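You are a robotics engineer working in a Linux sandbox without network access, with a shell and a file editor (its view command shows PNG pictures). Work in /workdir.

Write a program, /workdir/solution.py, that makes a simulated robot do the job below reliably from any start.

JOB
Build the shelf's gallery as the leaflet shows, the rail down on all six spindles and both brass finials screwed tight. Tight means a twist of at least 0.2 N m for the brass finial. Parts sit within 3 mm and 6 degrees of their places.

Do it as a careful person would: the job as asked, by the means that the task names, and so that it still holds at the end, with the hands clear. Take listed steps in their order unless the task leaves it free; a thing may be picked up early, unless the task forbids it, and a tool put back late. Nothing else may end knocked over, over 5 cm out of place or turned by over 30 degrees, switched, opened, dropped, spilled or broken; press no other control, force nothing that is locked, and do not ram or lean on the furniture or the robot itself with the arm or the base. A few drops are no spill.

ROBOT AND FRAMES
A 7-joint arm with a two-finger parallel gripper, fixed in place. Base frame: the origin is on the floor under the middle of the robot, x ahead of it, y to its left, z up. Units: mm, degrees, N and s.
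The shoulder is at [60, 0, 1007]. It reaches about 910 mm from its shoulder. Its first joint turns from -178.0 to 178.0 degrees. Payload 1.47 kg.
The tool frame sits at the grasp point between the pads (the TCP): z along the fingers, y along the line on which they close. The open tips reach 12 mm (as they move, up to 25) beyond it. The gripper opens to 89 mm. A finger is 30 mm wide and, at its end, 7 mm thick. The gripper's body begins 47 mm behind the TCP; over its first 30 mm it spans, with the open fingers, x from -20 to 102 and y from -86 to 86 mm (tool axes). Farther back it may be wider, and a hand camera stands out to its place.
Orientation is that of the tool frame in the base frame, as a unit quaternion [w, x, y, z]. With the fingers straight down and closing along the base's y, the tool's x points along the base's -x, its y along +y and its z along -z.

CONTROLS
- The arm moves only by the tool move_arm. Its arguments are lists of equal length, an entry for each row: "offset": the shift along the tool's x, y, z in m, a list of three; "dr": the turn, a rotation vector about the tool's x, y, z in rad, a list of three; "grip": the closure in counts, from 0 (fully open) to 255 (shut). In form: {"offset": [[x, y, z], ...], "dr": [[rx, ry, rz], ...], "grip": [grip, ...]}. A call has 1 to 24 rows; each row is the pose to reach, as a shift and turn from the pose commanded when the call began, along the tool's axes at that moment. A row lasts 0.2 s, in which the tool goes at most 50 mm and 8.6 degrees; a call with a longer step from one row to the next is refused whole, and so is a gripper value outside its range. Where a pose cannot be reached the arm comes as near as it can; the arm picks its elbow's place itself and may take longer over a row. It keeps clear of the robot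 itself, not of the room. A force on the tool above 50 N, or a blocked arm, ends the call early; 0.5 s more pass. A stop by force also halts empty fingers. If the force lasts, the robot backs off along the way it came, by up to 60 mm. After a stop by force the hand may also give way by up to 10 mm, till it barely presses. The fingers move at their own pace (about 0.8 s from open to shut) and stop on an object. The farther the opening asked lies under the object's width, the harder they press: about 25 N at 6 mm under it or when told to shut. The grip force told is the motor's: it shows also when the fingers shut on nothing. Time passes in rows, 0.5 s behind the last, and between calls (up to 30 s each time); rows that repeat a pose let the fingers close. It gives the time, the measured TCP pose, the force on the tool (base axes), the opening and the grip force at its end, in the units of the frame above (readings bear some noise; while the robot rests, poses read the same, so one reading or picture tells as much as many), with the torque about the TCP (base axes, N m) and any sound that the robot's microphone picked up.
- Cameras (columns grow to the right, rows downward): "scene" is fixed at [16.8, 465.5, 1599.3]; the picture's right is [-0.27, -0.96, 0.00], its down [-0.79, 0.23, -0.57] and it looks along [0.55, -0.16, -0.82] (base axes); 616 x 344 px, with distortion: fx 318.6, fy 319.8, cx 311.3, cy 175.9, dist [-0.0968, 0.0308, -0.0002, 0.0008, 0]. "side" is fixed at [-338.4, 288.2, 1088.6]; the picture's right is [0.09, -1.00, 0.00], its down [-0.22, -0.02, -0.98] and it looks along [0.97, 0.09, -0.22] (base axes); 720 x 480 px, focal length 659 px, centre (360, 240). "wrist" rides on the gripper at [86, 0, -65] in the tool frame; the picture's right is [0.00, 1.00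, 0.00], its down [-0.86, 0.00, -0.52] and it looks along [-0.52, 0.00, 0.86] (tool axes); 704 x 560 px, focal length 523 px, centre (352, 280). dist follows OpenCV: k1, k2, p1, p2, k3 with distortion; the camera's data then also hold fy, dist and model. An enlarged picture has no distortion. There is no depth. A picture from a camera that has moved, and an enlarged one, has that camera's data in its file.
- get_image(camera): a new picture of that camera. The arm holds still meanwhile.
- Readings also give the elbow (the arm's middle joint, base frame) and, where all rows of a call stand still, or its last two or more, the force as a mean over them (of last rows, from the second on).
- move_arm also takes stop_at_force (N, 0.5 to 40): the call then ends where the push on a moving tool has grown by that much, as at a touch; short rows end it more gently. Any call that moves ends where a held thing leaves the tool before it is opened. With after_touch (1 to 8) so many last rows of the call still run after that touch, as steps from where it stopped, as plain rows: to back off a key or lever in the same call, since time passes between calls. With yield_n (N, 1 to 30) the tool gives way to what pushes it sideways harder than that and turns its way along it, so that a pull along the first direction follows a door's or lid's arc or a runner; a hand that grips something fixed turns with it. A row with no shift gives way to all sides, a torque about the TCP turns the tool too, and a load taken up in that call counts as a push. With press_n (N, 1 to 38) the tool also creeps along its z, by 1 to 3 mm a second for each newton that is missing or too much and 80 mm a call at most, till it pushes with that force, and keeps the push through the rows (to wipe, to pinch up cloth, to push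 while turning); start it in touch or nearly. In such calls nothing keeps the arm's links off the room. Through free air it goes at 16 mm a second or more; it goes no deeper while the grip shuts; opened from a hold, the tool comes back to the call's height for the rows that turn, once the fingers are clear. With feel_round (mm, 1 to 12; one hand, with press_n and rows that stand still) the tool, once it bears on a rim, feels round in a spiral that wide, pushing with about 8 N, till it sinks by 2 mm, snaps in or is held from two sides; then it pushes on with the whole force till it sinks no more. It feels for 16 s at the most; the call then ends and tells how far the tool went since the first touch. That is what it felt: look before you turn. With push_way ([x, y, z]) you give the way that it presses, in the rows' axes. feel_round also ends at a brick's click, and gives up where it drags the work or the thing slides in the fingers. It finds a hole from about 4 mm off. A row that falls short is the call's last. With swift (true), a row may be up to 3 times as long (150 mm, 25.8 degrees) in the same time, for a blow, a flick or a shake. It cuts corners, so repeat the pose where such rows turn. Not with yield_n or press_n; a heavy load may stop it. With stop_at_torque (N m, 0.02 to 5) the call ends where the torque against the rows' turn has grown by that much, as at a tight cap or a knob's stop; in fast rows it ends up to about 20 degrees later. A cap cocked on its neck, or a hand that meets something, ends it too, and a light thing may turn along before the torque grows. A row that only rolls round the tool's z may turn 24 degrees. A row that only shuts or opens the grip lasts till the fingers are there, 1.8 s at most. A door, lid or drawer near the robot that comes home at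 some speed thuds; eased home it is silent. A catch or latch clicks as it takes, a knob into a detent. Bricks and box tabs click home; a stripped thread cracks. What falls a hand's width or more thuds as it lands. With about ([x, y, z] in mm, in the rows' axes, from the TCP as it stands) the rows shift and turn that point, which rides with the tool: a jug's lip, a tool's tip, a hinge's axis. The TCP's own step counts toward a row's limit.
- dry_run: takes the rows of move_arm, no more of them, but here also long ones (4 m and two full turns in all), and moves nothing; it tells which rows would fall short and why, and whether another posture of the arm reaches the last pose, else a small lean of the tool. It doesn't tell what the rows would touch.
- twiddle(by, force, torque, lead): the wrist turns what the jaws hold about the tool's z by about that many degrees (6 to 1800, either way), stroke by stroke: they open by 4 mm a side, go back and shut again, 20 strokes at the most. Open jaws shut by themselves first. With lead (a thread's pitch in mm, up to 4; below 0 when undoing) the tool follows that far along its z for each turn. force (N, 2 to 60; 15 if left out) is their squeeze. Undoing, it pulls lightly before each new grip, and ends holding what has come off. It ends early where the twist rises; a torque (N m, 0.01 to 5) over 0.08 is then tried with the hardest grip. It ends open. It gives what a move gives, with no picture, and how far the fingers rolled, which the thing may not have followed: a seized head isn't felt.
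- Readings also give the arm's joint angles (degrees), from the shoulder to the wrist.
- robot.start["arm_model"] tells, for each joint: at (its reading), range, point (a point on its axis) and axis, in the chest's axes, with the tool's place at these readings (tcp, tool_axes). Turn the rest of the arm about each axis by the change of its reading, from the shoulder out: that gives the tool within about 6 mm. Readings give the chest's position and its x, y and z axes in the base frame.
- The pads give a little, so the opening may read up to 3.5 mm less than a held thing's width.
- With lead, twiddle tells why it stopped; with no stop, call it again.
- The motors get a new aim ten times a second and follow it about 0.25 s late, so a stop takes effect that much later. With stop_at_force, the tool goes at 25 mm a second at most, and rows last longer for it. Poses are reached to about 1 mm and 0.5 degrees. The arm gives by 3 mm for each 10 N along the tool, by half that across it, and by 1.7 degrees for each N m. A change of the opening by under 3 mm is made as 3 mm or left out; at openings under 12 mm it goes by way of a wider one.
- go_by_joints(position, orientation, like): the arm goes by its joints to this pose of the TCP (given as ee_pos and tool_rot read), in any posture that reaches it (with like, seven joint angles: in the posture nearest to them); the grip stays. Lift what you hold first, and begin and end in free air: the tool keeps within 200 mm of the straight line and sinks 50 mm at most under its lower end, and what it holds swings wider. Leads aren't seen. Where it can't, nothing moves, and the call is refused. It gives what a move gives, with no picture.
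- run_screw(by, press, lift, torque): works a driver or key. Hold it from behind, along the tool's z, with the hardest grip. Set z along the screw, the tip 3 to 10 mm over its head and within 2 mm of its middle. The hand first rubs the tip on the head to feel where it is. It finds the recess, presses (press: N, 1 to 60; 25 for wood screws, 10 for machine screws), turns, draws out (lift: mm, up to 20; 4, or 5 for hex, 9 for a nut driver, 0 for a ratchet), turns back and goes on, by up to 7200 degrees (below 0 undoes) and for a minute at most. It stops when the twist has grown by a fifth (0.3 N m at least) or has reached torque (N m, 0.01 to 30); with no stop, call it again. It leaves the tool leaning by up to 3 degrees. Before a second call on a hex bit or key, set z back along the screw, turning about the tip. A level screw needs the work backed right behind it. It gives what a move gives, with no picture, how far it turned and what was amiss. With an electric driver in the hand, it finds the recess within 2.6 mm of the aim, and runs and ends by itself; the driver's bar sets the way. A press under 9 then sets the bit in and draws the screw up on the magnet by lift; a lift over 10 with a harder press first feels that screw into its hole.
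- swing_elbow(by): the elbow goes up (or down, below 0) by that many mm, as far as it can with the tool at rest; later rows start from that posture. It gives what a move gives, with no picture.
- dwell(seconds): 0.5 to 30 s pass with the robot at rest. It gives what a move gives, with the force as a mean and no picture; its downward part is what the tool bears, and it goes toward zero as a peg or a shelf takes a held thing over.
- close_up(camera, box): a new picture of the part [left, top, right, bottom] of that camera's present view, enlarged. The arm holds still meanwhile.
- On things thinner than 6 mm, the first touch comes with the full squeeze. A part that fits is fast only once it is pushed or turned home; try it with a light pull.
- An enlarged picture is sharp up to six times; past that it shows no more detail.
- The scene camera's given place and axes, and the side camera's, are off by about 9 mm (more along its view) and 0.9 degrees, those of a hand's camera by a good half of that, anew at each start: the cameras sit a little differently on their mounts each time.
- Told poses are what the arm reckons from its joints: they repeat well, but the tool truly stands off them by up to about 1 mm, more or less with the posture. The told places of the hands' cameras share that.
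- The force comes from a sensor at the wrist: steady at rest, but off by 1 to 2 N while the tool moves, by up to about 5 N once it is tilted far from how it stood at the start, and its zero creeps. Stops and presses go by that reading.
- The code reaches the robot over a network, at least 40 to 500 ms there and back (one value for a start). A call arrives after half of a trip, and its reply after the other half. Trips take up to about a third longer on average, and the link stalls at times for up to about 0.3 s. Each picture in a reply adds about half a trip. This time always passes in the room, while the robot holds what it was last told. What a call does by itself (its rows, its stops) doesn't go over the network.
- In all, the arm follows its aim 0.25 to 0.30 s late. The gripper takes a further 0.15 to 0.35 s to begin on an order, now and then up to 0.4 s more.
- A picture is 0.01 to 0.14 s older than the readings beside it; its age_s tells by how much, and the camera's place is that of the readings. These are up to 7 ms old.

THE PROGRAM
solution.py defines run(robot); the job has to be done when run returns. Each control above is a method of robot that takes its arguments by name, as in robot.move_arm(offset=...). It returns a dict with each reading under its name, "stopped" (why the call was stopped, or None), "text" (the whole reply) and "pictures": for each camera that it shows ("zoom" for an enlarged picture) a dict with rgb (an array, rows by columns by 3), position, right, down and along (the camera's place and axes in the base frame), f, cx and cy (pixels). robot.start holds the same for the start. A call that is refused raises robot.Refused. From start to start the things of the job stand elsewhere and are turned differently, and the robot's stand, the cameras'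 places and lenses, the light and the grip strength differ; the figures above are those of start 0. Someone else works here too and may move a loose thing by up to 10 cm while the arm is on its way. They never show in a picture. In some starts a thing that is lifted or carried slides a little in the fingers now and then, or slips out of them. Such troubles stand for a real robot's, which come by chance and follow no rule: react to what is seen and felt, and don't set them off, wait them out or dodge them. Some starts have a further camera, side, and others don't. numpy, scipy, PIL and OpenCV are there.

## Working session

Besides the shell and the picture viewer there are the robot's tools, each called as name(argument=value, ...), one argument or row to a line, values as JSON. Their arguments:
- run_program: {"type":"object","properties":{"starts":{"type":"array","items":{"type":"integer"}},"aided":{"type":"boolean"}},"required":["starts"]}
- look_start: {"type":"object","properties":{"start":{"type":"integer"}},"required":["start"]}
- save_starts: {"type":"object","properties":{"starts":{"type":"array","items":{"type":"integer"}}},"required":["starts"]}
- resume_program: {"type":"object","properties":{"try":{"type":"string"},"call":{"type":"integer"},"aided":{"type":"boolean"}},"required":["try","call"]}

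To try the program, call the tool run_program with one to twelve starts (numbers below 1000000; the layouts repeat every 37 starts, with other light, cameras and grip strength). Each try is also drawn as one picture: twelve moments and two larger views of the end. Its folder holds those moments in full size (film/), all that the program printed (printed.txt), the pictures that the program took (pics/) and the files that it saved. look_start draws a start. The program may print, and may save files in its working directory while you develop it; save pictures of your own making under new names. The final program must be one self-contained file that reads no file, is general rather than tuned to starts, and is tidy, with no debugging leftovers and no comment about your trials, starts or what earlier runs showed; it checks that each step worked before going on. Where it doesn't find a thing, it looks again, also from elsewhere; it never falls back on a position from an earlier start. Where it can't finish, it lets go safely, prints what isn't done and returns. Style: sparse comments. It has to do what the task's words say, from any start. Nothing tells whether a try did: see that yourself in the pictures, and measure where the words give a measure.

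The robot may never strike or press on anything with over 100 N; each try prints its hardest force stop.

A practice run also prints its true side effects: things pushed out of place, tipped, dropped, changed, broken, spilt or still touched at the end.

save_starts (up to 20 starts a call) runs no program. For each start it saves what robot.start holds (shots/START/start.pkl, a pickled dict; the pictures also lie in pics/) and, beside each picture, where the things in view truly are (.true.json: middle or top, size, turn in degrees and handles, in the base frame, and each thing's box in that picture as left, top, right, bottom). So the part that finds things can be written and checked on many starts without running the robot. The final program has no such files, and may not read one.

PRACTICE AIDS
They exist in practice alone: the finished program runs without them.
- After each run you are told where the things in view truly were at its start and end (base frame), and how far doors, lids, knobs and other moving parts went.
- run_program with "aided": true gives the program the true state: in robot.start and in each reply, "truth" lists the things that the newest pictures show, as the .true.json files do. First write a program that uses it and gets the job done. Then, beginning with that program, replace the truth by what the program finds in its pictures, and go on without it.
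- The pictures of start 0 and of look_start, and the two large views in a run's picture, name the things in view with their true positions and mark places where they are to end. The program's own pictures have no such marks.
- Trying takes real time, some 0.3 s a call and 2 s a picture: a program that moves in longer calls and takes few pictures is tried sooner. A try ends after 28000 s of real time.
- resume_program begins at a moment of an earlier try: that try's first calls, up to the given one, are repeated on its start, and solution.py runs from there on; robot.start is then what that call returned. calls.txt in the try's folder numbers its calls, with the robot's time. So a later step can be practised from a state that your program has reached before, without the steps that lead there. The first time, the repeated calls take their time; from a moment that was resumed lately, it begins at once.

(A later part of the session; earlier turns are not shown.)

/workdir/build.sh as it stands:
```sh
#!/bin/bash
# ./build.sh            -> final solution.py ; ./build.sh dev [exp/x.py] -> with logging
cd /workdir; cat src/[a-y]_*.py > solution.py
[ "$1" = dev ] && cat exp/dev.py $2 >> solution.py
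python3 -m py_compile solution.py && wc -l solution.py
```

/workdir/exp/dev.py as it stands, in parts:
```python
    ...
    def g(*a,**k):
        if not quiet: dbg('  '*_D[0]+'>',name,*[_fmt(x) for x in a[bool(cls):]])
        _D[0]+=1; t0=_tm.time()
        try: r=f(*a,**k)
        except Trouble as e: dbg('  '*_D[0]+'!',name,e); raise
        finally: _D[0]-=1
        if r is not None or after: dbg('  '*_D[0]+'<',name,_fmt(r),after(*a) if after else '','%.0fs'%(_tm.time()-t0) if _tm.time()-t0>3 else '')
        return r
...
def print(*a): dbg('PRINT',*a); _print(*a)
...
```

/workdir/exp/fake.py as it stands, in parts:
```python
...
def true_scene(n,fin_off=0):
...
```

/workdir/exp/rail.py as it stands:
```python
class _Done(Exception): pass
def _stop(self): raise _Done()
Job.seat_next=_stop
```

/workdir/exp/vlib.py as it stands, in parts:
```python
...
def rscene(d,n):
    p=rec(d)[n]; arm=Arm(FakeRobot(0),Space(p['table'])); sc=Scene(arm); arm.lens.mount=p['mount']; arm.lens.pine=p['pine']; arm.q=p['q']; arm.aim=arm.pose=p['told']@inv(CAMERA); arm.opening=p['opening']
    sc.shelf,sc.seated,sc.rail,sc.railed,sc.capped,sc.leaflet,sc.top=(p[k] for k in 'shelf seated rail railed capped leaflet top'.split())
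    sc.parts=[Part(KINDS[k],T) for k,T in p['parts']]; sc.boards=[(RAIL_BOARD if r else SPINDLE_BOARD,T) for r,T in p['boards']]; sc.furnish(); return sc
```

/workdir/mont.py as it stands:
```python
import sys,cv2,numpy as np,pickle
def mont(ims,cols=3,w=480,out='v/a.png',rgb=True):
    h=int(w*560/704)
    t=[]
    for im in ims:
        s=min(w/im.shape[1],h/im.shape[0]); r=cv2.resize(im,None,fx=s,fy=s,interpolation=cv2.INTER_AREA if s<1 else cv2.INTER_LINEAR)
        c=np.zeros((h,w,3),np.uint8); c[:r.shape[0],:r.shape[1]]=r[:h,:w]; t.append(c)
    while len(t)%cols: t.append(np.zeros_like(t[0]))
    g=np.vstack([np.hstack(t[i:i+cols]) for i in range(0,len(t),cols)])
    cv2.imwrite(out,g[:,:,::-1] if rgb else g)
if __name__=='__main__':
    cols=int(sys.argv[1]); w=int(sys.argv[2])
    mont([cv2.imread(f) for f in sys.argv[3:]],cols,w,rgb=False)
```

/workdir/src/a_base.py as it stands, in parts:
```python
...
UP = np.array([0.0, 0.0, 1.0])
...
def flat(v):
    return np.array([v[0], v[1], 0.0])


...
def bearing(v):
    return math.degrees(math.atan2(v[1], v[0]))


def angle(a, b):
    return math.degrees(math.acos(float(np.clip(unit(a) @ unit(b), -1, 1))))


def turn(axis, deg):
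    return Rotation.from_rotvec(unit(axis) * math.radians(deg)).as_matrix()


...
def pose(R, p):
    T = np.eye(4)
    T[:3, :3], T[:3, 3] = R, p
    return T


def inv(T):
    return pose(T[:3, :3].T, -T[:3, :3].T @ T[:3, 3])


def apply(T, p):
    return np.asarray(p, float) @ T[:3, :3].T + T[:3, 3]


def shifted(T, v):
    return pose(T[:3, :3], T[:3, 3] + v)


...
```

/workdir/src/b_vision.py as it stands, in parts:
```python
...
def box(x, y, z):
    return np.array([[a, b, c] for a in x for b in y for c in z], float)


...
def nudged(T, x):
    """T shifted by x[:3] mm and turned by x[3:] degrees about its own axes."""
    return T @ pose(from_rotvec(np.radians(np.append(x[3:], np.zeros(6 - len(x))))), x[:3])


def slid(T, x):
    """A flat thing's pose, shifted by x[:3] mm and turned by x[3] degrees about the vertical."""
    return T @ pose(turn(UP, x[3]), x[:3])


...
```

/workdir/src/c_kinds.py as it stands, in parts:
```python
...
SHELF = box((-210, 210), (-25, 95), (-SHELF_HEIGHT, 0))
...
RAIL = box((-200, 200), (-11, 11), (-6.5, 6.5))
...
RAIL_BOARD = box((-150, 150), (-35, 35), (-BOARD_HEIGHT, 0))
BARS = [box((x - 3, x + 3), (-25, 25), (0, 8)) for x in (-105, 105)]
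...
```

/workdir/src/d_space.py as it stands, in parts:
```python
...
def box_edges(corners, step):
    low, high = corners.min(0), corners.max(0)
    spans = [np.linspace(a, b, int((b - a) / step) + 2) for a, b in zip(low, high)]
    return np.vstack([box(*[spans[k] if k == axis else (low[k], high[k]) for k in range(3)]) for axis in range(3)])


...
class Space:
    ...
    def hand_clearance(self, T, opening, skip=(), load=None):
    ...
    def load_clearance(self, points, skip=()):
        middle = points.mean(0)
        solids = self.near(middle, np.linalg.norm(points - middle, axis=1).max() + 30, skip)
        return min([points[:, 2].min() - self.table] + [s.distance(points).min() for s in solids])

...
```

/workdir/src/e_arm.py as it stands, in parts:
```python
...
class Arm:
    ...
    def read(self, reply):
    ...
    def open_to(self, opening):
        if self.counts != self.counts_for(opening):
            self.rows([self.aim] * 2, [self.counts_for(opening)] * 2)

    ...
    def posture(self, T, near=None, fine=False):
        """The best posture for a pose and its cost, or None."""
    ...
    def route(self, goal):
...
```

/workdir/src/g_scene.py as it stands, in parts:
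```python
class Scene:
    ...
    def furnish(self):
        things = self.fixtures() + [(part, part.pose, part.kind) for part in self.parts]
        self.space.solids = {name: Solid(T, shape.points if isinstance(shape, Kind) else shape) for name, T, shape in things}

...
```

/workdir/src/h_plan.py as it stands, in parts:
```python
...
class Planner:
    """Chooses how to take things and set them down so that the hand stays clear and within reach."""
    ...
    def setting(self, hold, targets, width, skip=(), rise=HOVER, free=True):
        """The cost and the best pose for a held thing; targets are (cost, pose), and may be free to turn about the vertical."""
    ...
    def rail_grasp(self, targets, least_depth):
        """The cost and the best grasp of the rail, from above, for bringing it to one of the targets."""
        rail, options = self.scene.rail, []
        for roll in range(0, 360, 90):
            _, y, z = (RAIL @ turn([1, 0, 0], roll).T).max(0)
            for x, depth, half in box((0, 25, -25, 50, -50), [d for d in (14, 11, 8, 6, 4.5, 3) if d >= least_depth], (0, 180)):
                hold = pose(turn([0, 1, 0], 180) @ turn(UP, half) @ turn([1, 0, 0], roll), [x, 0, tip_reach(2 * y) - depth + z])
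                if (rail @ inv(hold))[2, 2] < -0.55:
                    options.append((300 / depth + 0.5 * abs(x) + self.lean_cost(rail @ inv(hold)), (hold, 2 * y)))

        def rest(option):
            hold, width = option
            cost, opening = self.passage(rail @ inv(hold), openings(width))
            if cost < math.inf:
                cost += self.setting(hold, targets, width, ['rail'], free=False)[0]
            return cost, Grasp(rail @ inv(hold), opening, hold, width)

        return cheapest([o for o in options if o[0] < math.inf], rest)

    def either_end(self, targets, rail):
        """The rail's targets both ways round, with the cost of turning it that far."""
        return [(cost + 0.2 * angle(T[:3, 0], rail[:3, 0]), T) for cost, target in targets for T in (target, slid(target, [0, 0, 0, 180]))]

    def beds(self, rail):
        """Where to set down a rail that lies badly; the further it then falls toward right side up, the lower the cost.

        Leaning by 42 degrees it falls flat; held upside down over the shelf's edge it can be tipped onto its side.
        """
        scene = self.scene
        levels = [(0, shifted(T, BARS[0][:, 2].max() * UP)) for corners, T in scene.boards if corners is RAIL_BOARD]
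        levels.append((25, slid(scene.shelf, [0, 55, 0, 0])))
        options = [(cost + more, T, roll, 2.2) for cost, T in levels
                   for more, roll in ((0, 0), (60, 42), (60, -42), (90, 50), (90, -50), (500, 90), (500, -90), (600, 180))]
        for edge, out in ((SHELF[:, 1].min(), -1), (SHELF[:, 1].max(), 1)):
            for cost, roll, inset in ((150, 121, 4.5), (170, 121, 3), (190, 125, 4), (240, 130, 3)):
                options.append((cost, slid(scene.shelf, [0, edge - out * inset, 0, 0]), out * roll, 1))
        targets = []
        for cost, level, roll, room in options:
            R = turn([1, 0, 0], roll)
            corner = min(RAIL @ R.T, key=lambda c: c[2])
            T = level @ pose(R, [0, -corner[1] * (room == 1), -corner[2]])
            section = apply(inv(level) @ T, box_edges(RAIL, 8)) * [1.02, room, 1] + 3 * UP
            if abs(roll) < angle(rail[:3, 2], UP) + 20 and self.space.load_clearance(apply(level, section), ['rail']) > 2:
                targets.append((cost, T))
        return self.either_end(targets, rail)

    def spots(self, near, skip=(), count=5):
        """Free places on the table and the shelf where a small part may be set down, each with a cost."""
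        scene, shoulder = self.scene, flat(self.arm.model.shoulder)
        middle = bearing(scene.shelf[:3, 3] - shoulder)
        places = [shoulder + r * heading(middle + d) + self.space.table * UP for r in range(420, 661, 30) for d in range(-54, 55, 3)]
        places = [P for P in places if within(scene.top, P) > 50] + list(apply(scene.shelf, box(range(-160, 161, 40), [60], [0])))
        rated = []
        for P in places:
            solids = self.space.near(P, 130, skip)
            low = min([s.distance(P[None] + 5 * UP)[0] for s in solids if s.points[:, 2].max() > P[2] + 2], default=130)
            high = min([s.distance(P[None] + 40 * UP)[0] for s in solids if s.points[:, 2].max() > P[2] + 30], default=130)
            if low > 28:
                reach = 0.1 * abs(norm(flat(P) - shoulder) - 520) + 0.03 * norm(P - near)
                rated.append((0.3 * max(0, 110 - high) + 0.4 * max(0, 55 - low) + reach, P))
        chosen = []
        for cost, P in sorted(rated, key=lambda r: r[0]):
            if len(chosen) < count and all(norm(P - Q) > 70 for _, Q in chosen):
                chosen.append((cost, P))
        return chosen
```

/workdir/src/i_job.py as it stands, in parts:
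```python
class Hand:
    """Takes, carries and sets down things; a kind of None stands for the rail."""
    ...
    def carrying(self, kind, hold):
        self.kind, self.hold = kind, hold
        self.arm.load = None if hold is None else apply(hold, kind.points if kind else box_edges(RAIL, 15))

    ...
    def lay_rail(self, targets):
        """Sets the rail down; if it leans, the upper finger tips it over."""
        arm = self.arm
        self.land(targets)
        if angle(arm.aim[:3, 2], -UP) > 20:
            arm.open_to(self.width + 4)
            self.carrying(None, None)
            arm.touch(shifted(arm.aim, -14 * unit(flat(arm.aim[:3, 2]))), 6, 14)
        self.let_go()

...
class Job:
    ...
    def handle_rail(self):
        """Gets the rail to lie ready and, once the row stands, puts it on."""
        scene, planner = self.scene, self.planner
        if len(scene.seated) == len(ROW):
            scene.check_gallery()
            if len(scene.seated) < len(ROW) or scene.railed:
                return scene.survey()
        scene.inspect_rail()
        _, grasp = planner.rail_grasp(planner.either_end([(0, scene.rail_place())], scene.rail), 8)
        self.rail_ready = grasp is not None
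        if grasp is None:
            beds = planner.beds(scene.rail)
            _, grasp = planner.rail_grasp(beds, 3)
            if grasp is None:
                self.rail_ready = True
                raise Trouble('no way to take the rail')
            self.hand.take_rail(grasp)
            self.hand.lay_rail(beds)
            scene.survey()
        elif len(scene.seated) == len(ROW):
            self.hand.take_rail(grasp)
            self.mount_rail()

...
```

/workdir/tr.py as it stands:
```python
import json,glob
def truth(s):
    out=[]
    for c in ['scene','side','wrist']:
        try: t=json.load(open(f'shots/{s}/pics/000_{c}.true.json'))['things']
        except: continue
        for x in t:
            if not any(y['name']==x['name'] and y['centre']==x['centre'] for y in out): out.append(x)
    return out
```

```bash
cd /workdir && W=170 ./lg 022_start29 | grep -v "fit_rail\|audit\|take_stock" | head -50; echo; W=170 ./lg 022_start36 | grep -v "fit_rail\|audit\|take_stock\|hover" | head -60
```

```text
< calibrate (T[-1.3  3.1 -6.4] z[-0.01 -0.01  1.  ] T[445.  294.9 761. ] z[0. 0. 1.] 0.43)  
> handle_rail
< inspect_rail None T[378.8 133.3 746. ] z[-0.01 -0.01 -1.  ] 24s
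< rail_grasp (inf None)  
< rail_grasp (467.71 G(psi-180 lean1 x-50 z27 open36.00000000004084 w22))  
#40 2  p [438.7   1.3 900.7] F [ 0.1  0.4 -0.2] w 35.6 
hover fit share 1.00 d [ 0.   -0.04 -0.39] r [ 0.01 -0.01  0.04] [43]
#44 1  p [413.9  97.8 828.8] F [0. 0. 0.] w 35.6 
#45 16 {'sf': 4.0} p [413.6  96.8 773.7] F [ 0.   0.3 -0.2] w 35.6 
#46 2  p [413.4  96.7 774.1] F [-0.2 -0.3  1.4] w 22.0 
#47 8  p [413.3  96.9 829.1] F [0.  0.4 0. ] w 0.0 stopped in row 8: the held thing left the tool; the commanded pose is now the measured one
! handle_rail it slipped out of the fingers
PRINT looking again: it slipped out of the fingers
> put_away
#48 2  p [413.4  96.8 829. ] F [ 0.2  0.3 -0.3] w 28.8 
#49 13 {'sf': 8} p [413.8  97.2 884. ] F [-0.1  0.4  0.2] w 28.8 
> survey
< track_shelf True share 0.84 d [-0.16  0.51 -0.02] r [0.   0.   0.05] [51, 53, 55] 
> handle_rail
< inspect_rail None T[380.4 131.1 745.9] z[-0.01 -0.01 -1.  ] 31s
< rail_grasp (inf None)  
< rail_grasp (470.54 G(psi-180 lean1 x-50 z27 open36.00000000004084 w22))  
#76 2  p [251.3 205.7 902.3] F [ 0.2  0.2 -0.5] w 36.0 
hover fit share 1.00 d [ 0.   -0.16 -0.4 ] r [ 0.01 -0.02  0.09] [79]
#80 1  p [415.   95.2 828.5] F [ 0.1  0.7 -0.2] w 36.0 
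#81 16 {'sf': 4.0} p [414.7  94.7 773.7] F [-0.1  0.4  0.3] w 36.0 
#82 2  p [414.7  94.6 774.2] F [ 0.  -0.5  1.5] w 22.0 
#83 8  p [413.9  94.4 828.7] F [ 0.1  0.1 -0.6] w 22.0 
> lay_rail list48
< measure_hold False share 0.42 d [ 0.    0.15 -5.38] r [ 0.01 -7.37 -0.22] [87] 
#88 3  p [451.  229.3 816.3] F [ 1.6  2.  -1.5] w 22.0 
#89 14 {'sf': 2.5} p [451.3 228.7 788.3] F [ 1.4  1.6 -0.7] w 22.0 stopped in row 11: TOUCH
< land -0.25  15s
#90 2  p [452.4 228.6 788.1] F [ 1.3  1.8 -1.1] w 26.0 
#91 10 {'sf': 6} p [442.8 217.5 788.5] F [ 1.6  2.  -1.1] w 26.0 
#92 2  p [442.1 218.3 788.6] F [ 1.6  1.6 -1. ] w 29.2 
#93 4  p [411.1 183.2 816.4] F [ 1.7  1.4 -1.2] w 29.2 
> survey
< track_shelf True share 0.85 d [-0.07  0.88 -0.08] r [ 0.    0.   -0.04] [96, 98, 100] 
> handle_rail
< inspect_rail None T[419.1 268.5 750.3] z[0.65 0.76 0.  ] 24s
< rail_grasp (inf None)  
< rail_grasp (inf None)  
! handle_rail no way to take the rail
PRINT looking again: no way to take the rail
> put_away
> survey
< track_shelf True share 0.84 d [ 0.09 -0.13  0.09] r [0.   0.   0.03] [122, 124, 126] 
Traceback (most recent call last):
try: _JOB[0]=Job(_Robot(robot)); main(_JOB[0])

< calibrate (T[ 0.5 -2.2 -4.6] z[-0.01 -0.    1.  ] T[449.7 377.3 761.5] z[0. 0. 1.] 0.34)  
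> handle_rail
< inspect_rail None T[369.8 206.8 746.4] z[-0.   -0.01 -1.  ] 22s
< rail_grasp (inf None)  
< rail_grasp (431.50 G(psi-180 lean0 x-25 z24 open28.000000000040846 w22))  
#42 2  p [439.7  85.2 907. ] F [-0.2  0.1 -0.1] w 28.1 
#46 1  p [388.9 190.6 825.4] F [-0.2  0.3  0.2] w 28.1 
#47 16 {'sf': 4.0} p [389.1 190.9 770.3] F [-0.1  0.1  0.2] w 28.1 
#48 2  p [389.  190.9 770.3] F [-0.5 -0.2  0.5] w 22.1 
#49 8  p [389.  191.  825.6] F [-0.1  0.2 -0.6] w 22.1 
> lay_rail list48
< measure_hold False share 0.62 d [ 0.    0.19 -3.54] r [-0.01 -7.01  0.76] [53] 
#54 3  p [439.2 331.  816.5] F [ 0.   0.9 -0.6] w 22.1 
#55 14 {'sf': 2.5} p [439.2 331.2 788.4] F [0.1 1.1 0.4] w 22.1 stopped in row 11: TOUCH
< land -0.16  14s
#56 2  p [439.3 331.2 788.4] F [0.1 1.  0.1] w 26.5 
#57 10 {'sf': 6} p [428.5 321.6 788.8] F [0.1 1.  0.1] w 26.5 
#58 2  p [428.5 321.6 788.8] F [0.1 0.7 0.1] w 29.7 
#59 4  p [397.  289.  819.9] F [0.  1.2 0.4] w 29.7 
> survey
< track_shelf True share 0.56 d [ 0.22 -0.15  0.07] r [ 0.    0.   -0.06] [62, 64, 66] 
> handle_rail
< inspect_rail None T[438.8 366.3 768.1] z[-0.01 -0.01 -1.  ] 27s
< rail_grasp (inf None)  
< rail_grasp (429.91 G(psi-180 lean1 x-50 z26 open36.00000000004084 w22))  
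#87 2  p [284.6 405.9 913.8] F [ 0.   1.1 -0.2] w 35.6 
#91 1  p [474.9 331.7 849.2] F [-0.1 -0.1  0.1] w 35.6 
#92 16 {'sf': 4.0} p [474.4 331.7 794. ] F [-0.1  0.1  0.1] w 35.6 
#93 2  p [474.4 331.7 794.2] F [0.3 0.3 0.3] w 22.1 
#94 8  p [474.7 331.3 849.8] F [-0.4  0.3 -0.5] w 22.1 
> lay_rail list48
! land no clear way for the arm
! lay_rail no clear way for the arm
! handle_rail no clear way for the arm
PRINT looking again: no clear way for the arm
> put_away
#95 9 {'sf': 4} p [474.8 331.3 882.5] F [-0.1  0.3 -0.7] w 22.1 
#98 3  p [455.  311.7 815.6] F [ 0.1  0.7 -0.6] w 22.1 
#99 14 {'sf': 2.5} p [455.9 312.2 788. ] F [0.1 1.  0.4] w 22.1 stopped in row 11: TOUCH
< land 0.09  13s
#100 2  p [455.  311.9 788. ] F [0. 1. 0.] w 29.2 
#101 13 {'sf': 8} p [422.1 279.  816.4] F [0.1 0.8 0.1] w 29.2 
> survey
< track_shelf True share 0.91 d [-0.1   0.18  0.14] r [0.  0.  0.1] [104, 106, 108] 
> handle_rail
< inspect_rail None T[420.2 345.3 750.9] z[-0.68 -0.74  0.  ] 22s
< rail_grasp (inf None)  
< rail_grasp (190.77 G(psi-180 lean0 x0 z30 open19.000000000103682 w13))  
#129 2  p [255.9 382.3 894.7] F [0.2 0.3 0.2] w 19.1 
#133 1  p [420.6 346.  835.8] F [-0.2  0.4  0. ] w 19.1 
#134 16 {'sf': 4.0} p [420.5 345.4 782. ] F [0.  0.3 0.1] w 19.1 
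#135 2  p [420.4 345.4 782.1] F [-0.3  0.1  1. ] w 12.9 
#136 8  p [420.7 345.3 837.3] F [-0.3  0.4 -1.1] w 12.9 
> lay_rail list28
< measure_hold False share 0.53 d [-0.    0.2   0.25] r [ 0.   -1.18  0.09] [140] 
#141 1  p [384.  310.9 816.1] F [-0.4  0.4 -0.3] w 12.9 
#142 14 {'sf': 2.5} p [384.1 310.9 790.1] F [-0.4  0.3  0.1] w 12.9 stopped in row 10: TOUCH
< land 1.40  10s
#143 2  p [384.2 310.9 790. ] F [-0.2  0.4 -0.3] w 17.2 
#144 10 {'sf': 6} p [393.9 321.  790. ] F [-0.4 -0.2 -0.1] w 17.2 
```

View /workdir/runs/022_start29/film.png

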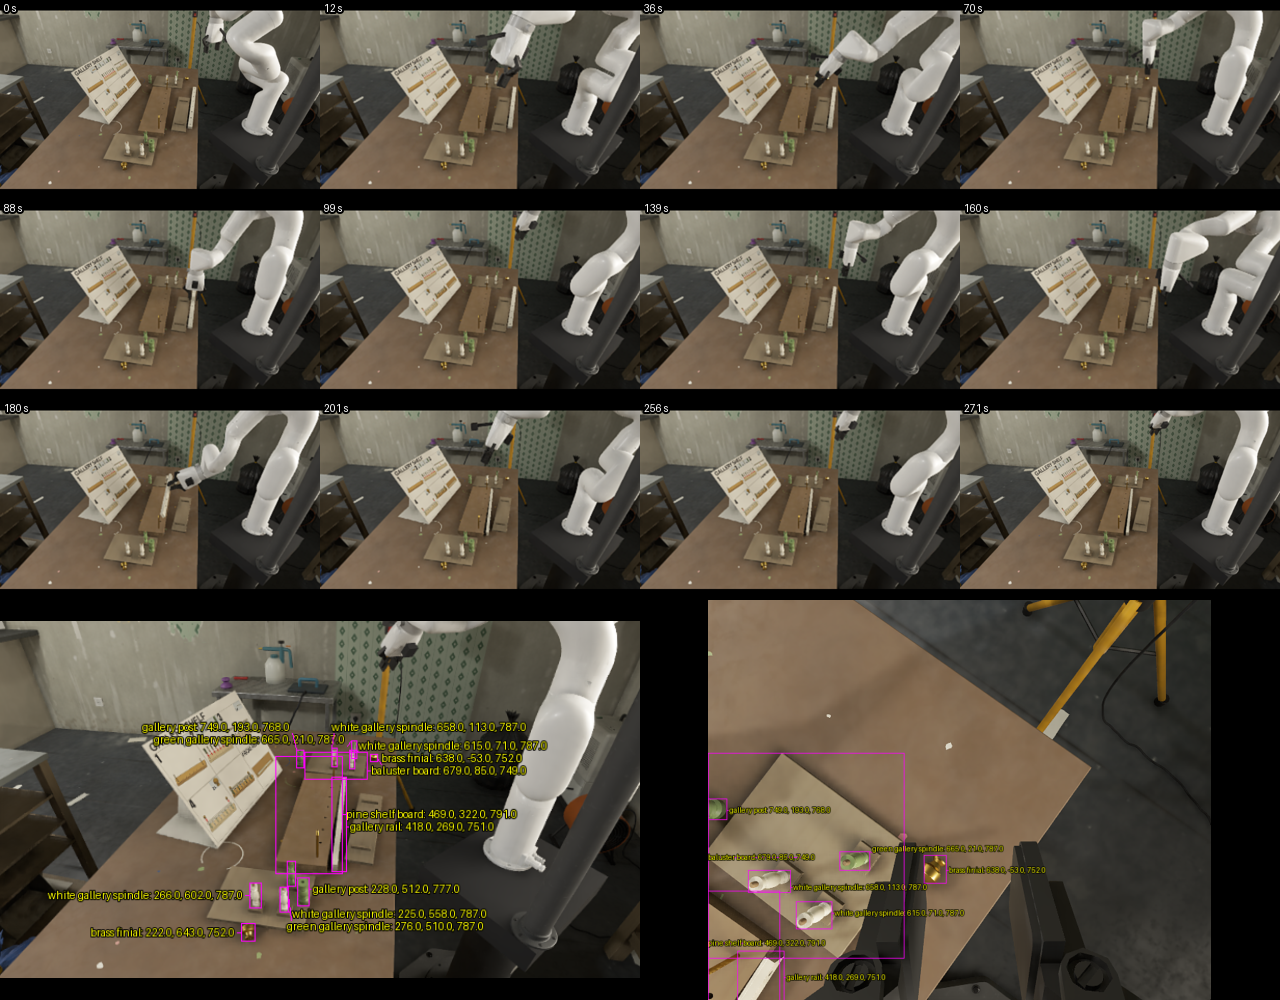

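```bash
cd /workdir && python3 - <<'EOF'
s=open('src/h_plan.py').read()
a=s.index('    def beds(self, rail):'); b=s.index('    def spots(self')
new='''    def beds(self, rail):
        """Where to set down a rail that lies badly; the further it then falls toward right side up, the lower the cost.

        Leaning by 42 degrees it falls flat. From upside down it is first tipped onto its side,
        lying across the shelf's edge so that the lower finger has room.
        """
        scene = self.scene
        levels = [(0, shifted(T, BARS[0][:, 2].max() * UP)) for corners, T in scene.boards if corners is RAIL_BOARD]
        levels.append((25, slid(scene.shelf, [0, 55, 0, 0])))
        options = [(cost + more, T, roll) for cost, T in levels
                   for more, roll in ((0, 0), (60, 42), (60, -42), (90, 50), (90, -50), (500, 90), (500, -90), (600, 180))]
        for x, y, deg in box((0, 80, -80), (SHELF[:, 1].min() + 22, SHELF[:, 1].max() - 22), (90, 70, 110, 50, 130)):
            options += [(150 + 15 * (roll - 120), slid(scene.shelf, [x, y, 0, deg]), sign * roll) for roll in (120, 123) for sign in (1, -1)]
        targets = []
        for cost, level, roll in options:
            if abs(roll) < angle(rail[:3, 2], UP) + 20:
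                R = turn([1, 0, 0], roll)
                T = pose(R, -(RAIL @ R.T)[:, 2].min() * UP)
                room = apply(T, box_edges(RAIL, 8)) * [1.02, 2.2, 1] + 3 * UP
                if self.space.load_clearance(apply(level, room), ['rail']) > 2:
                    targets.append((cost, level @ T))
        return self.either_end(targets, rail)

'''
s=s[:a]+new+s[b:]
s=s.replace("box((0, 25, -25, 50, -50), [d for d in (14, 11, 8, 6, 4.5, 3)","box((0, 25, -25, 55, -55), [d for d in (14, 11, 8, 6, 4.5)")
open('src/h_plan.py','w').write(s)
s=open('src/i_job.py').read()
s=s.replace("planner.rail_grasp(beds, 3)","planner.rail_grasp(beds, 4)")
s=s.replace("arm.open_to(self.width + 4)","arm.open_to(self.width + 3.2)")
open('src/i_job.py','w').write(s)
EOF
cat > exp/x.py <<'EOF'
exec(open('exp/fake.py').read())
for n in range(37):
    sc=true_scene(n); pl=Planner(sc); arm=sc.arm
    if abs(sc.rail[2,3]-746)<2.5: sc.rail[2,3]=746.5
    else: sc.rail[2,3]=763.5
    sc.rail=nudged(sc.rail,[0,0,0,180]); sc.furnish()
    t=time.time(); beds=pl.beds(sc.rail); c,g=pl.rail_grasp(beds,4)
    if g is None: print(n,len(beds),'none','%.1fs'%(time.time()-t)); continue
    c2,T=pl.setting(g.hold,beds,22,['rail'],30,False); tool=T@inv(g.hold); D=inv(sc.shelf)@T
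    h=Hand(pl); h.width=22; arm.opening=22; h.carrying(None,g.hold); sc.rail=None; sc.furnish()
    arm.aim=arm.pose=shifted(g.tool,55*UP); arm.q=arm.posture(arm.aim,fine=True)[0]
    try: r=len(arm.route(arm.posture(shifted(tool,30*UP),fine=True)[0]))
    except Trouble: r='NO'
    print(n,len(beds),'%.0f x%.0f z%.0f'%(c,g.hold[0,3],g.hold[2,3]),'at',D[:3,3],'yaw %.0f roll %.0f'%(bearing(D[:3,0]),angle(T[:3,2],UP)),'clear %.1f'%sc.space.hand_clearance(tool,29),r,'%.1fs'%(time.time()-t))
EOF
python3 exp/x.py
```

```text
0 266 none 0.3s
1 272 291 x55 z18 at [-0.   -3.   12.78] yaw -70 roll 120 clear 2.8 4 5.4s
2 152 307 x-55 z21 at [80.   -3.   12.78] yaw -110 roll 120 clear 2.5 4 6.0s
3 176 312 x55 z21 at [ 0.   -3.   12.78] yaw -90 roll 120 clear 4.0 3 5.7s
4 272 288 x55 z18 at [-80.    -3.    12.78] yaw 90 roll 120 clear 2.8 4 5.4s
5 72 399 x55 z26 at [-80.    -3.    12.77] yaw 50 roll 123 clear 2.5 3 2.6s
6 272 291 x55 z18 at [-0.   -3.   12.78] yaw -90 roll 120 clear 2.8 3 4.6s
7 272 303 x-55 z18 at [-80.    -3.    12.78] yaw -90 roll 120 clear 2.8 4 5.2s
8 272 288 x55 z18 at [-0.   -3.   12.78] yaw 90 roll 120 clear 2.8 4 5.6s
9 272 308 x-55 z18 at [-0.   73.   12.78] yaw 70 roll 120 clear 2.8 4 7.2s
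10 272 302 x55 z18 at [ 0.   -3.   12.78] yaw 90 roll 120 clear 2.8 4 6.0s
11 272 290 x55 z18 at [80.   73.   12.78] yaw -90 roll 120 clear 2.8 4 5.7s
12 260 296 x55 z18 at [ 0.   -3.   12.78] yaw 90 roll 120 clear 2.8 3 4.3s
13 272 295 x55 z18 at [ 0.   -3.   12.78] yaw 90 roll 120 clear 2.8 4 6.5s
14 272 286 x55 z18 at [ 0.   -3.   12.78] yaw 90 roll 120 clear 2.8 4 4.8s
15 68 364 x-55 z24 at [-80.    -3.    12.77] yaw -50 roll 123 clear 1.4 4 2.6s
16 272 287 x55 z18 at [ 0.   -3.   12.78] yaw 90 roll 120 clear 2.8 4 6.4s
17 272 288 x55 z18 at [80.   -3.   12.78] yaw 90 roll 120 clear 2.8 4 4.9s
18 272 361 x55 z24 at [ 0.   -3.   12.77] yaw 90 roll 123 clear 1.4 4 6.5s
19 118 none 0.3s
20 272 294 x55 z18 at [ 0.   -3.   12.78] yaw 90 roll 120 clear 2.8 4 5.3s
21 272 292 x55 z18 at [ 0.   -3.   12.78] yaw -110 roll 120 clear 2.8 4 6.2s
22 272 296 x55 z18 at [-0.   -3.   12.78] yaw -90 roll 120 clear 2.8 4 6.6s
23 272 292 x55 z18 at [ 0.   -3.   12.78] yaw -90 roll 120 clear 2.8 4 6.0s
24 256 287 x55 z18 at [ 0.   -3.   12.78] yaw -110 roll 120 clear 2.8 4 4.8s
25 272 312 x-55 z18 at [-0.   73.   12.78] yaw 90 roll 120 clear 2.8 4 6.9s
26 272 309 x55 z21 at [ 0.   -3.   12.78] yaw 90 roll 120 clear 4.0 3 3.3s
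27 272 299 x-55 z18 at [80.   73.   12.78] yaw 90 roll 120 clear 2.8 3 6.3s
28 272 291 x55 z18 at [ 0.   -3.   12.78] yaw -90 roll 120 clear 2.8 3 6.1s
29 272 none 0.3s
30 152 288 x55 z18 at [-0.   -3.   12.78] yaw -90 roll 120 clear 2.8 4 4.7s
31 272 289 x55 z18 at [-80.    -3.    12.78] yaw 90 roll 120 clear 2.8 4 4.9s
32 272 292 x55 z18 at [-0.   -3.   12.78] yaw -90 roll 120 clear 2.8 3 5.7s
33 124 298 x55 z18 at [80.   -3.   12.78] yaw 90 roll 120 clear 2.8 4 3.1s
34 272 293 x55 z21 at [-0.   -3.   12.78] yaw 110 roll 120 clear 4.3 4 5.4s
35 192 287 x55 z18 at [ 0.   -3.   12.78] yaw 90 roll 120 clear 2.8 4 5.7s
36 272 308 x55 z24 at [ 0.   -3.   12.78] yaw -90 roll 120 clear 4.0 4 4.3s
```

```bash
cd /workdir && cat > exp/x.py <<'EOF'
exec(open('exp/vlib.py').read())
for run,n in (('runs/021_start29',43),('runs/021_start36',45)):
    sc=rscene(run,n); arm=sc.arm; pl=Planner(sc); sp=sc.space
    t=time.time(); beds=pl.beds(sc.rail); c,g=pl.rail_grasp(beds,4)
    c2,T=pl.setting(g.hold,beds,22,['rail'],30,False); tool=T@inv(g.hold); D=inv(sc.shelf)@T
    print(n,len(beds),'%.0f x%.0f z%.0f'%(c,g.hold[0,3],g.hold[2,3]),'at',D[:3,3],'yaw %.0f roll %.0f'%(bearing(D[:3,0]),angle(T[:3,2],UP)),'clear %.1f'%sc.space.hand_clearance(tool,29),'%.1fs'%(time.time()-t))
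exec(open('exp/fake.py').read())
for n in (0,19,29):
    sc=true_scene(n); print(sc.rail[:3,3],[(T[:3,3]) for c,T in sc.boards])
EOF
python3 exp/x.py; ./build.sh dev exp/rail.py
```

```text
43 176 356 x55 z27 at [ 0.   -3.   12.78] yaw 90 roll 120 clear 4.2 0.9s
45 176 306 x55 z24 at [-0.   -3.   12.78] yaw -90 roll 120 clear 4.0 4.6s
[506. 295. 746.] [array([496., 235., 749.]), array([771., 108., 749.])]
[399. 261. 746.] [array([326., 275., 749.]), array([635., 107., 749.])]
[378. 134. 746.] [array([679.,  85., 749.]), array([359., 234., 749.])]
2116 solution.py
```

run_program(
  starts=[29,36,12],
  aided=true,
)

```text
start 29: the program ran to its end; ended at 246 s after 132 calls; force stops 0; side effects: none; picture: runs/023_start29/film.png
truly, at the start (base frame, mm): pine shelf board middle [468.0, 321.0, 791.0], turned -43.0 degrees; white gallery spindle middle [225.0, 558.0, 787.0], turned -43.0 degrees; green gallery spindle middle [276.0, 510.0, 787.0], turned -43.0 degrees; white gallery spindle middle [266.0, 602.0, 787.0], turned -43.0 degrees; gallery post middle [228.0, 512.0, 777.0], turned 52.0 degrees; white gallery spindle middle [615.0, 71.0, 787.0], turned -45.0 degrees; green gallery spindle middle [665.0, 21.0, 787.0], turned -45.0 degrees; white gallery spindle middle [658.0, 113.0, 787.0], turned -45.0 degrees; gallery post middle [749.0, 193.0, 768.0], turned -134.0 degrees; gallery rail middle [378.0, 134.0, 746.0], turned -47.0 degrees; brass finial middle [222.0, 643.0, 752.0], turned 163.0 degrees; brass finial middle [638.0, -53.0, 752.0], turned -104.0 degrees; baluster board middle [679.0, 85.0, 749.0], turned -45.0 degrees; rail board middle [359.0, 234.0, 748.0], turned -47.0 degrees
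truly, at the end (base frame, mm): pine shelf board middle [468.0, 321.0, 791.0], turned -43.0 degrees; white gallery spindle middle [225.0, 558.0, 787.0], turned -43.0 degrees; green gallery spindle middle [276.0, 510.0, 787.0], turned -43.0 degrees; white gallery spindle middle [266.0, 602.0, 787.0], turned -43.0 degrees; gallery post middle [228.0, 512.0, 777.0], turned 52.0 degrees; white gallery spindle middle [615.0, 71.0, 787.0], turned -45.0 degrees; green gallery spindle middle [665.0, 21.0, 787.0], turned -45.0 degrees; white gallery spindle middle [658.0, 113.0, 787.0], turned -45.0 degrees; gallery post middle [749.0, 193.0, 768.0], turned -134.0 degrees; gallery rail middle [365.0, 237.0, 763.0], turned -47.0 degrees; brass finial middle [222.0, 643.0, 752.0], turned 163.0 degrees; brass finial middle [638.0, -53.0, 752.0], turned -104.0 degrees; rail board middle [359.0, 234.0, 748.0], turned -47.0 degrees; spindle board middle [288.0, 574.0, 749.0], turned -43.0 degrees
<run_path>._Done

start 36: the program ran to its end; ended at 262 s after 133 calls; force stops 0; side effects: none; picture: runs/023_start36/film.png
truly, at the start (base frame, mm): pine shelf board middle [474.0, 403.0, 791.0], turned -45.0 degrees; white gallery spindle middle [162.0, 594.0, 787.0], turned -45.0 degrees; green gallery spindle middle [212.0, 545.0, 787.0], turned -45.0 degrees; white gallery spindle middle [205.0, 636.0, 787.0], turned -45.0 degrees; gallery post middle [268.0, 641.0, 777.0], turned 68.0 degrees; white gallery spindle middle [615.0, 142.0, 787.0], turned -45.0 degrees; green gallery spindle middle [665.0, 92.0, 787.0], turned -45.0 degrees; white gallery spindle middle [658.0, 184.0, 787.0], turned -45.0 degrees; gallery post middle [779.0,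 132.0, 768.0], turned 88.0 degrees; gallery rail middle [369.0, 208.0, 746.0], turned 138.0 degrees; brass finial middle [156.0, 541.0, 761.0], turned 35.0 degrees; brass finial middle [775.0, 195.0, 761.0], turned -21.0 degrees; rail board middle [368.0, 297.0, 748.0], turned -45.0 degrees; spindle board middle [226.0, 608.0, 749.0], turned -45.0 degrees
truly, at the end (base frame, mm): pine shelf board middle [474.0, 403.0, 791.0], turned -45.0 degrees; white gallery spindle middle [162.0, 594.0, 787.0], turned -45.0 degrees; green gallery spindle middle [212.0, 545.0, 787.0], turned -45.0 degrees; white gallery spindle middle [205.0, 636.0, 787.0], turned -45.0 degrees; gallery post middle [268.0, 641.0, 777.0], turned 68.0 degrees; white gallery spindle middle [615.0, 142.0, 787.0], turned -45.0 degrees; green gallery spindle middle [665.0, 92.0, 787.0], turned -45.0 degrees; white gallery spindle middle [658.0, 184.0, 787.0], turned -45.0 degrees; gallery post middle [779.0, 132.0, 768.0], turned 88.0 degrees; gallery rail middle [373.0, 301.0, 763.0], turned 135.0 degrees; brass finial middle [156.0, 541.0, 761.0], turned 35.0 degrees; brass finial middle [775.0, 195.0, 761.0], turned -21.0 degrees; rail board middle [368.0, 297.0, 748.0], turned -45.0 degrees; spindle board middle [226.0, 608.0, 749.0], turned -45.0 degrees
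<run_path>._Done

start 12: the program ran to its end; ended at 156 s after 88 calls; force stops 0; side effects: none; picture: runs/023_start12/film.png
truly, at the start (base frame, mm): pine shelf board middle [530.0, 322.0, 791.0], turned -46.0 degrees; white gallery spindle middle [198.0, 488.0, 787.0], turned -45.0 degrees; green gallery spindle middle [247.0, 439.0, 787.0], turned -45.0 degrees; white gallery spindle middle [240.0, 530.0, 787.0], turned -45.0 degrees; gallery post middle [217.0, 615.0, 751.0], turned -135.0 degrees; white gallery spindle middle [654.0, 31.0, 787.0], turned -43.0 degrees; green gallery spindle middle [705.0, -17.0, 787.0], turned -43.0 degrees; white gallery spindle middle [695.0, 74.0, 787.0], turned -43.0 degrees; gallery post middle [592.0, 51.0, 768.0], turned 154.0 degrees; gallery rail middle [378.0, 150.0, 751.0], turned 136.0 degrees; brass finial middle [357.0, 604.0, 752.0], turned -7.0 degrees; brass finial middle [856.0, 45.0, 752.0], turned -58.0 degrees; rail board middle [445.0, 169.0, 748.0], turned -41.0 degrees; baluster board middle [717.0, 47.0, 749.0], turned -43.0 degrees
truly, at the end (base frame, mm): pine shelf board middle [530.0, 322.0, 791.0], turned -46.0 degrees; white gallery spindle middle [198.0, 488.0, 787.0], turned -45.0 degrees; green gallery spindle middle [247.0, 439.0, 787.0], turned -45.0 degrees; white gallery spindle middle [240.0, 530.0, 787.0], turned -45.0 degrees; gallery post middle [217.0, 615.0, 751.0], turned -135.0 degrees; white gallery spindle middle [654.0, 31.0, 787.0], turned -43.0 degrees; green gallery spindle middle [705.0, -17.0, 787.0], turned -43.0 degrees; white gallery spindle middle [695.0, 74.0, 787.0], turned -43.0 degrees; gallery post middle [592.0, 51.0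, 768.0], turned 154.0 degrees; gallery rail middle [539.0, 332.0, 768.0], turned -46.0 degrees; brass finial middle [357.0, 604.0, 752.0], turned -7.0 degrees; brass finial middle [856.0, 45.0, 752.0], turned -58.0 degrees; spindle board middle [261.0, 502.0, 749.0], turned -45.0 degrees; rail board middle [445.0, 169.0, 748.0], turned -41.0 degrees; shelf leaflet middle [774.0, 439.0, 873.0], turned -41.0 degrees
<run_path>._Done
```

```bash
cd /workdir; ./build.sh dev
```

```text
2113 solution.py
```

run_program(
  starts=[9,16,0,5],
  aided=true,
)

```text
start 9: the program ran to its end; ended at 549 s after 293 calls; force stops 0; side effects: none; picture: runs/024_start9/film.png
truly, at the start (base frame, mm): pine shelf board middle [456.0, 241.0, 791.0], turned -43.0 degrees; white gallery spindle middle [171.0, 519.0, 787.0], turned -68.0 degrees; green gallery spindle middle [197.0, 455.0, 787.0], turned -68.0 degrees; white gallery spindle middle [227.0, 542.0, 787.0], turned -68.0 degrees; gallery post middle [174.0, 341.0, 768.0], turned 123.0 degrees; white gallery spindle middle [613.0, -17.0, 787.0], turned -37.0 degrees; green gallery spindle middle [669.0, -60.0, 787.0], turned -37.0 degrees; white gallery spindle middle [649.0, 31.0, 787.0], turned -37.0 degrees; gallery post middle [747.0, 68.0, 777.0], turned 114.0 degrees; gallery rail middle [340.0, 144.0, 763.0], turned -44.0 degrees; brass finial middle [110.0, 492.0, 752.0], turned -180.0 degrees; brass finial middle [541.0, -38.0, 752.0], turned 44.0 degrees; baluster board middle [674.0, 5.0, 749.0], turned -37.0 degrees; rail board middle [340.0, 144.0, 748.0], turned -44.0 degrees
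truly, at the end (base frame, mm): pine shelf board middle [455.0, 241.0, 791.0], turned -43.0 degrees; white gallery spindle middle [171.0, 519.0, 787.0], turned -68.0 degrees; green gallery spindle middle [374.0, 269.0, 790.0], turned -109.0 degrees; white gallery spindle middle [335.0, 303.0, 790.0], turned -33.0 degrees; gallery post middle [297.0, 339.0, 790.0], turned 116.0 degrees; white gallery spindle middle [527.0, 128.0, 790.0], turned -20.0 degrees; green gallery spindle middle [489.0, 163.0, 790.0], turned -20.0 degrees; white gallery spindle middle [451.0, 198.0, 790.0], turned -5.0 degrees; gallery post middle [565.0, 92.0, 790.0], turned 116.0 degrees; gallery rail middle [340.0, 144.0, 763.0], turned -44.0 degrees; brass finial middle [110.0, 492.0, 752.0], turned -180.0 degrees; brass finial middle [541.0, -38.0, 752.0], turned 44.0 degrees; spindle board middle [235.0, 508.0, 749.0], turned -68.0 degrees
looking again: the white spindle is not where it was
looking again: the white spindle is not where it was
looking again: the white spindle is not where it was
looking again: the white spindle is not where it was
looking again: the white spindle is not where it was
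not done: white spindle 4 is not in its place; the rail is not down; finial 1 is not tight; finial 2 is not tight

start 16: the program ran to its end; ended at 648 s after 331 calls; force stops 0; side effects: none; picture: runs/024_start16/film.png
truly, at the start (base frame, mm): pine shelf board middle [442.0, 378.0, 791.0], turned -42.0 degrees; white gallery spindle middle [127.0, 559.0, 787.0], turned -45.0 degrees; green gallery spindle middle [177.0, 509.0, 787.0], turned -45.0 degrees; white gallery spindle middle [169.0, 601.0, 787.0], turned -45.0 degrees; gallery post middle [156.0, 675.0, 768.0], turned 12.0 degrees; white gallery spindle middle [611.0, 134.0, 787.0], turned -66.0 degrees; green gallery spindle middle [640.0, 70.0, 787.0], turned -66.0 degrees; white gallery spindle middle [666.0, 158.0, 787.0], turned -66.0 degrees; gallery post middle [733.0, 85.0, 777.0], turned -66.0 degrees; gallery rail middle [284.0, 311.0, 763.0], turned 129.0 degrees; brass finial middle [214.0, 594.0, 761.0], turned -41.0 degrees; brass finial middle [585.0, -10.0, 752.0], turned 165.0 degrees; rail board middle [306.0, 263.0, 748.0], turned -53.0 degrees
truly, at the end (base frame, mm): pine shelf board middle [442.0, 378.0, 791.0], turned -42.0 degrees; white gallery spindle middle [400.0, 370.0, 790.0], turned -87.0 degrees; green gallery spindle middle [362.0, 405.0, 790.0], turned -72.0 degrees; white gallery spindle middle [323.0, 440.0, 790.0], turned -55.0 degrees; gallery post middle [284.0, 475.0, 790.0], turned -5.0 degrees; white gallery spindle middle [515.0, 264.0, 790.0], turned -62.0 degrees; green gallery spindle middle [477.0, 300.0, 790.0], turned -34.0 degrees; white gallery spindle middle [438.0, 334.0, 790.0], turned -31.0 degrees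; gallery post middle [700.0, 290.0, 751.0], turned -140.0 degrees; gallery rail middle [284.0, 311.0, 763.0], turned 129.0 degrees; brass finial middle [213.0, 592.0, 761.0], turned -119.0 degrees; brass finial middle [585.0, -10.0, 752.0], turned 165.0 degrees; shelf leaflet middle [669.0, 492.0, 873.0], turned -49.0 degrees; baluster board middle [676.0, 124.0, 749.0], turned -66.0 degrees
looking again: the arm was stopped: the held thing left the tool; the commanded pose is now the measured one
looking again: the fingers did not close on it
looking again: the arm was stopped: fell short
looking again: the fingers met something
looking again: the fingers met something
not done: post 8 is not in its place; the rail is not down; finial 1 is not tight; finial 2 is not tight

start 0: the program ran to its end; ended at 1111 s after 459 calls; force stops 0; side effects: none; picture: runs/024_start0/film.png
truly, at the start (base frame, mm): pine shelf board middle [580.0, 386.0, 791.0], turned -45.0 degrees; white gallery spindle middle [268.0, 559.0, 787.0], turned -45.0 degrees; green gallery spindle middle [318.0, 509.0, 787.0], turned -45.0 degrees; white gallery spindle middle [311.0, 601.0, 787.0], turned -45.0 degrees; gallery post middle [310.0, 421.0, 768.0], turned 59.0 degrees; white gallery spindle middle [706.0, 105.0, 787.0], turned -55.0 degrees; green gallery spindle middle [746.0, 48.0, 787.0], turned -55.0 degrees; white gallery spindle middle [755.0, 139.0, 787.0], turned -55.0 degrees; gallery post middle [872.0, 215.0, 768.0], turned -155.0 degrees; gallery rail middle [506.0, 295.0, 746.0], turned -43.0 degrees; brass finial middle [374.0, 607.0, 761.0], turned -121.0 degrees; brass finial middle [792.0, 47.0, 761.0], turned 118.0 degrees;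 rail board middle [496.0, 235.0, 748.0], turned -45.0 degrees; baluster board middle [771.0, 108.0, 749.0], turned -55.0 degrees
truly, at the end (base frame, mm): pine shelf board middle [579.0, 383.0, 791.0], turned -45.0 degrees; white gallery spindle middle [536.0, 377.0, 790.0], turned -54.0 degrees; green gallery spindle middle [499.0, 414.0, 790.0], turned -60.0 degrees; white gallery spindle middle [462.0, 450.0, 790.0], turned -30.0 degrees; gallery post middle [425.0, 487.0, 790.0], turned 59.0 degrees; white gallery spindle middle [646.0, 267.0, 790.0], turned -56.0 degrees; green gallery spindle middle [609.0, 303.0, 790.0], turned -24.0 degrees; white gallery spindle middle [572.0, 340.0, 790.0], turned -40.0 degrees; gallery post middle [684.0, 230.0, 790.0], turned -94.0 degrees; gallery rail middle [554.0, 359.0, 825.0], turned -45.0 degrees; brass finial middle [425.0, 486.0, 847.0], turned 112.0 degrees; brass finial middle [683.0, 230.0, 847.0], turned 72.0 degrees; spindle board middle [332.0, 573.0, 749.0], turned -45.0 degrees; rail board middle [495.0, 235.0, 748.0], turned -45.0 degrees; shelf leaflet middle [717.0, 560.0, 873.0], turned -45.0 degrees
looking again: the post does not stand in its place
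the gallery is built

start 5: the program ran to its end; ended at 1147 s after 487 calls; force stops 0; side effects: none; picture: runs/024_start5/film.png
truly, at the start (base frame, mm): pine shelf board middle [470.0, 345.0, 791.0], turned -46.0 degrees; white gallery spindle middle [95.0, 512.0, 787.0], turned -54.0 degrees; green gallery spindle middle [136.0, 456.0, 787.0], turned -54.0 degrees; white gallery spindle middle [143.0, 548.0, 787.0], turned -54.0 degrees; gallery post middle [227.0, 583.0, 777.0], turned -143.0 degrees; white gallery spindle middle [603.0, 82.0, 787.0], turned -50.0 degrees; green gallery spindle middle [648.0, 28.0, 787.0], turned -50.0 degrees; white gallery spindle middle [648.0, 121.0, 787.0], turned -50.0 degrees; gallery post middle [839.0, 113.0, 768.0], turned 97.0 degrees; gallery rail middle [325.0, 254.0, 761.0], turned -62.0 degrees; brass finial middle [177.0, 653.0, 754.0], turned 137.0 degrees; brass finial middle [734.0, 127.0, 761.0], turned -118.0 degrees; rail board middle [372.0, 227.0, 748.0], turned -42.0 degrees; shelf leaflet middle [686.0, 442.0, 873.0], turned -40.0 degrees; spindle board middle [160.0, 516.0, 749.0], turned -54.0 degrees
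truly, at the end (base frame, mm): pine shelf board middle [468.0, 343.0, 791.0], turned -46.0 degrees; white gallery spindle middle [353.0, 413.0, 790.0], turned -68.0 degrees; green gallery spindle middle [389.0, 376.0, 790.0], turned -86.0 degrees; white gallery spindle middle [425.0, 338.0, 790.0], turned -87.0 degrees; gallery post middle [317.0, 451.0, 790.0], turned -159.0 degrees; white gallery spindle middle [532.0, 225.0, 790.0], turned -51.0 degrees; green gallery spindle middle [497.0, 263.0, 790.0], turned -17.0 degrees; white gallery spindle middle [461.0, 301.0, 790.0], turned -21.0 degrees; gallery post middle [569.0, 187.0, 790.0], turned 156.0 degrees; gallery rail middle [443.0, 320.0, 825.0], turned -46.0 degrees; brass finial middle [317.0, 451.0, 847.0], turned 29.0 degrees; brass finial middle [569.0, 188.0, 847.0], turned -27.0 degrees; shelf leaflet middle [686.0, 442.0, 873.0], turned -40.0 degrees; rail board middle [372.0, 227.0, 748.0], turned -42.0 degrees; spindle board middle [160.0, 516.0, 749.0], turned -54.0 degrees
looking again: the arm was stopped: fell short
looking again: the finial is not tight
looking again: the shelf is not where it was
looking again: the shelf is not where it was
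looking again: the shelf is not where it was
not done: finial 1 is not tight
```

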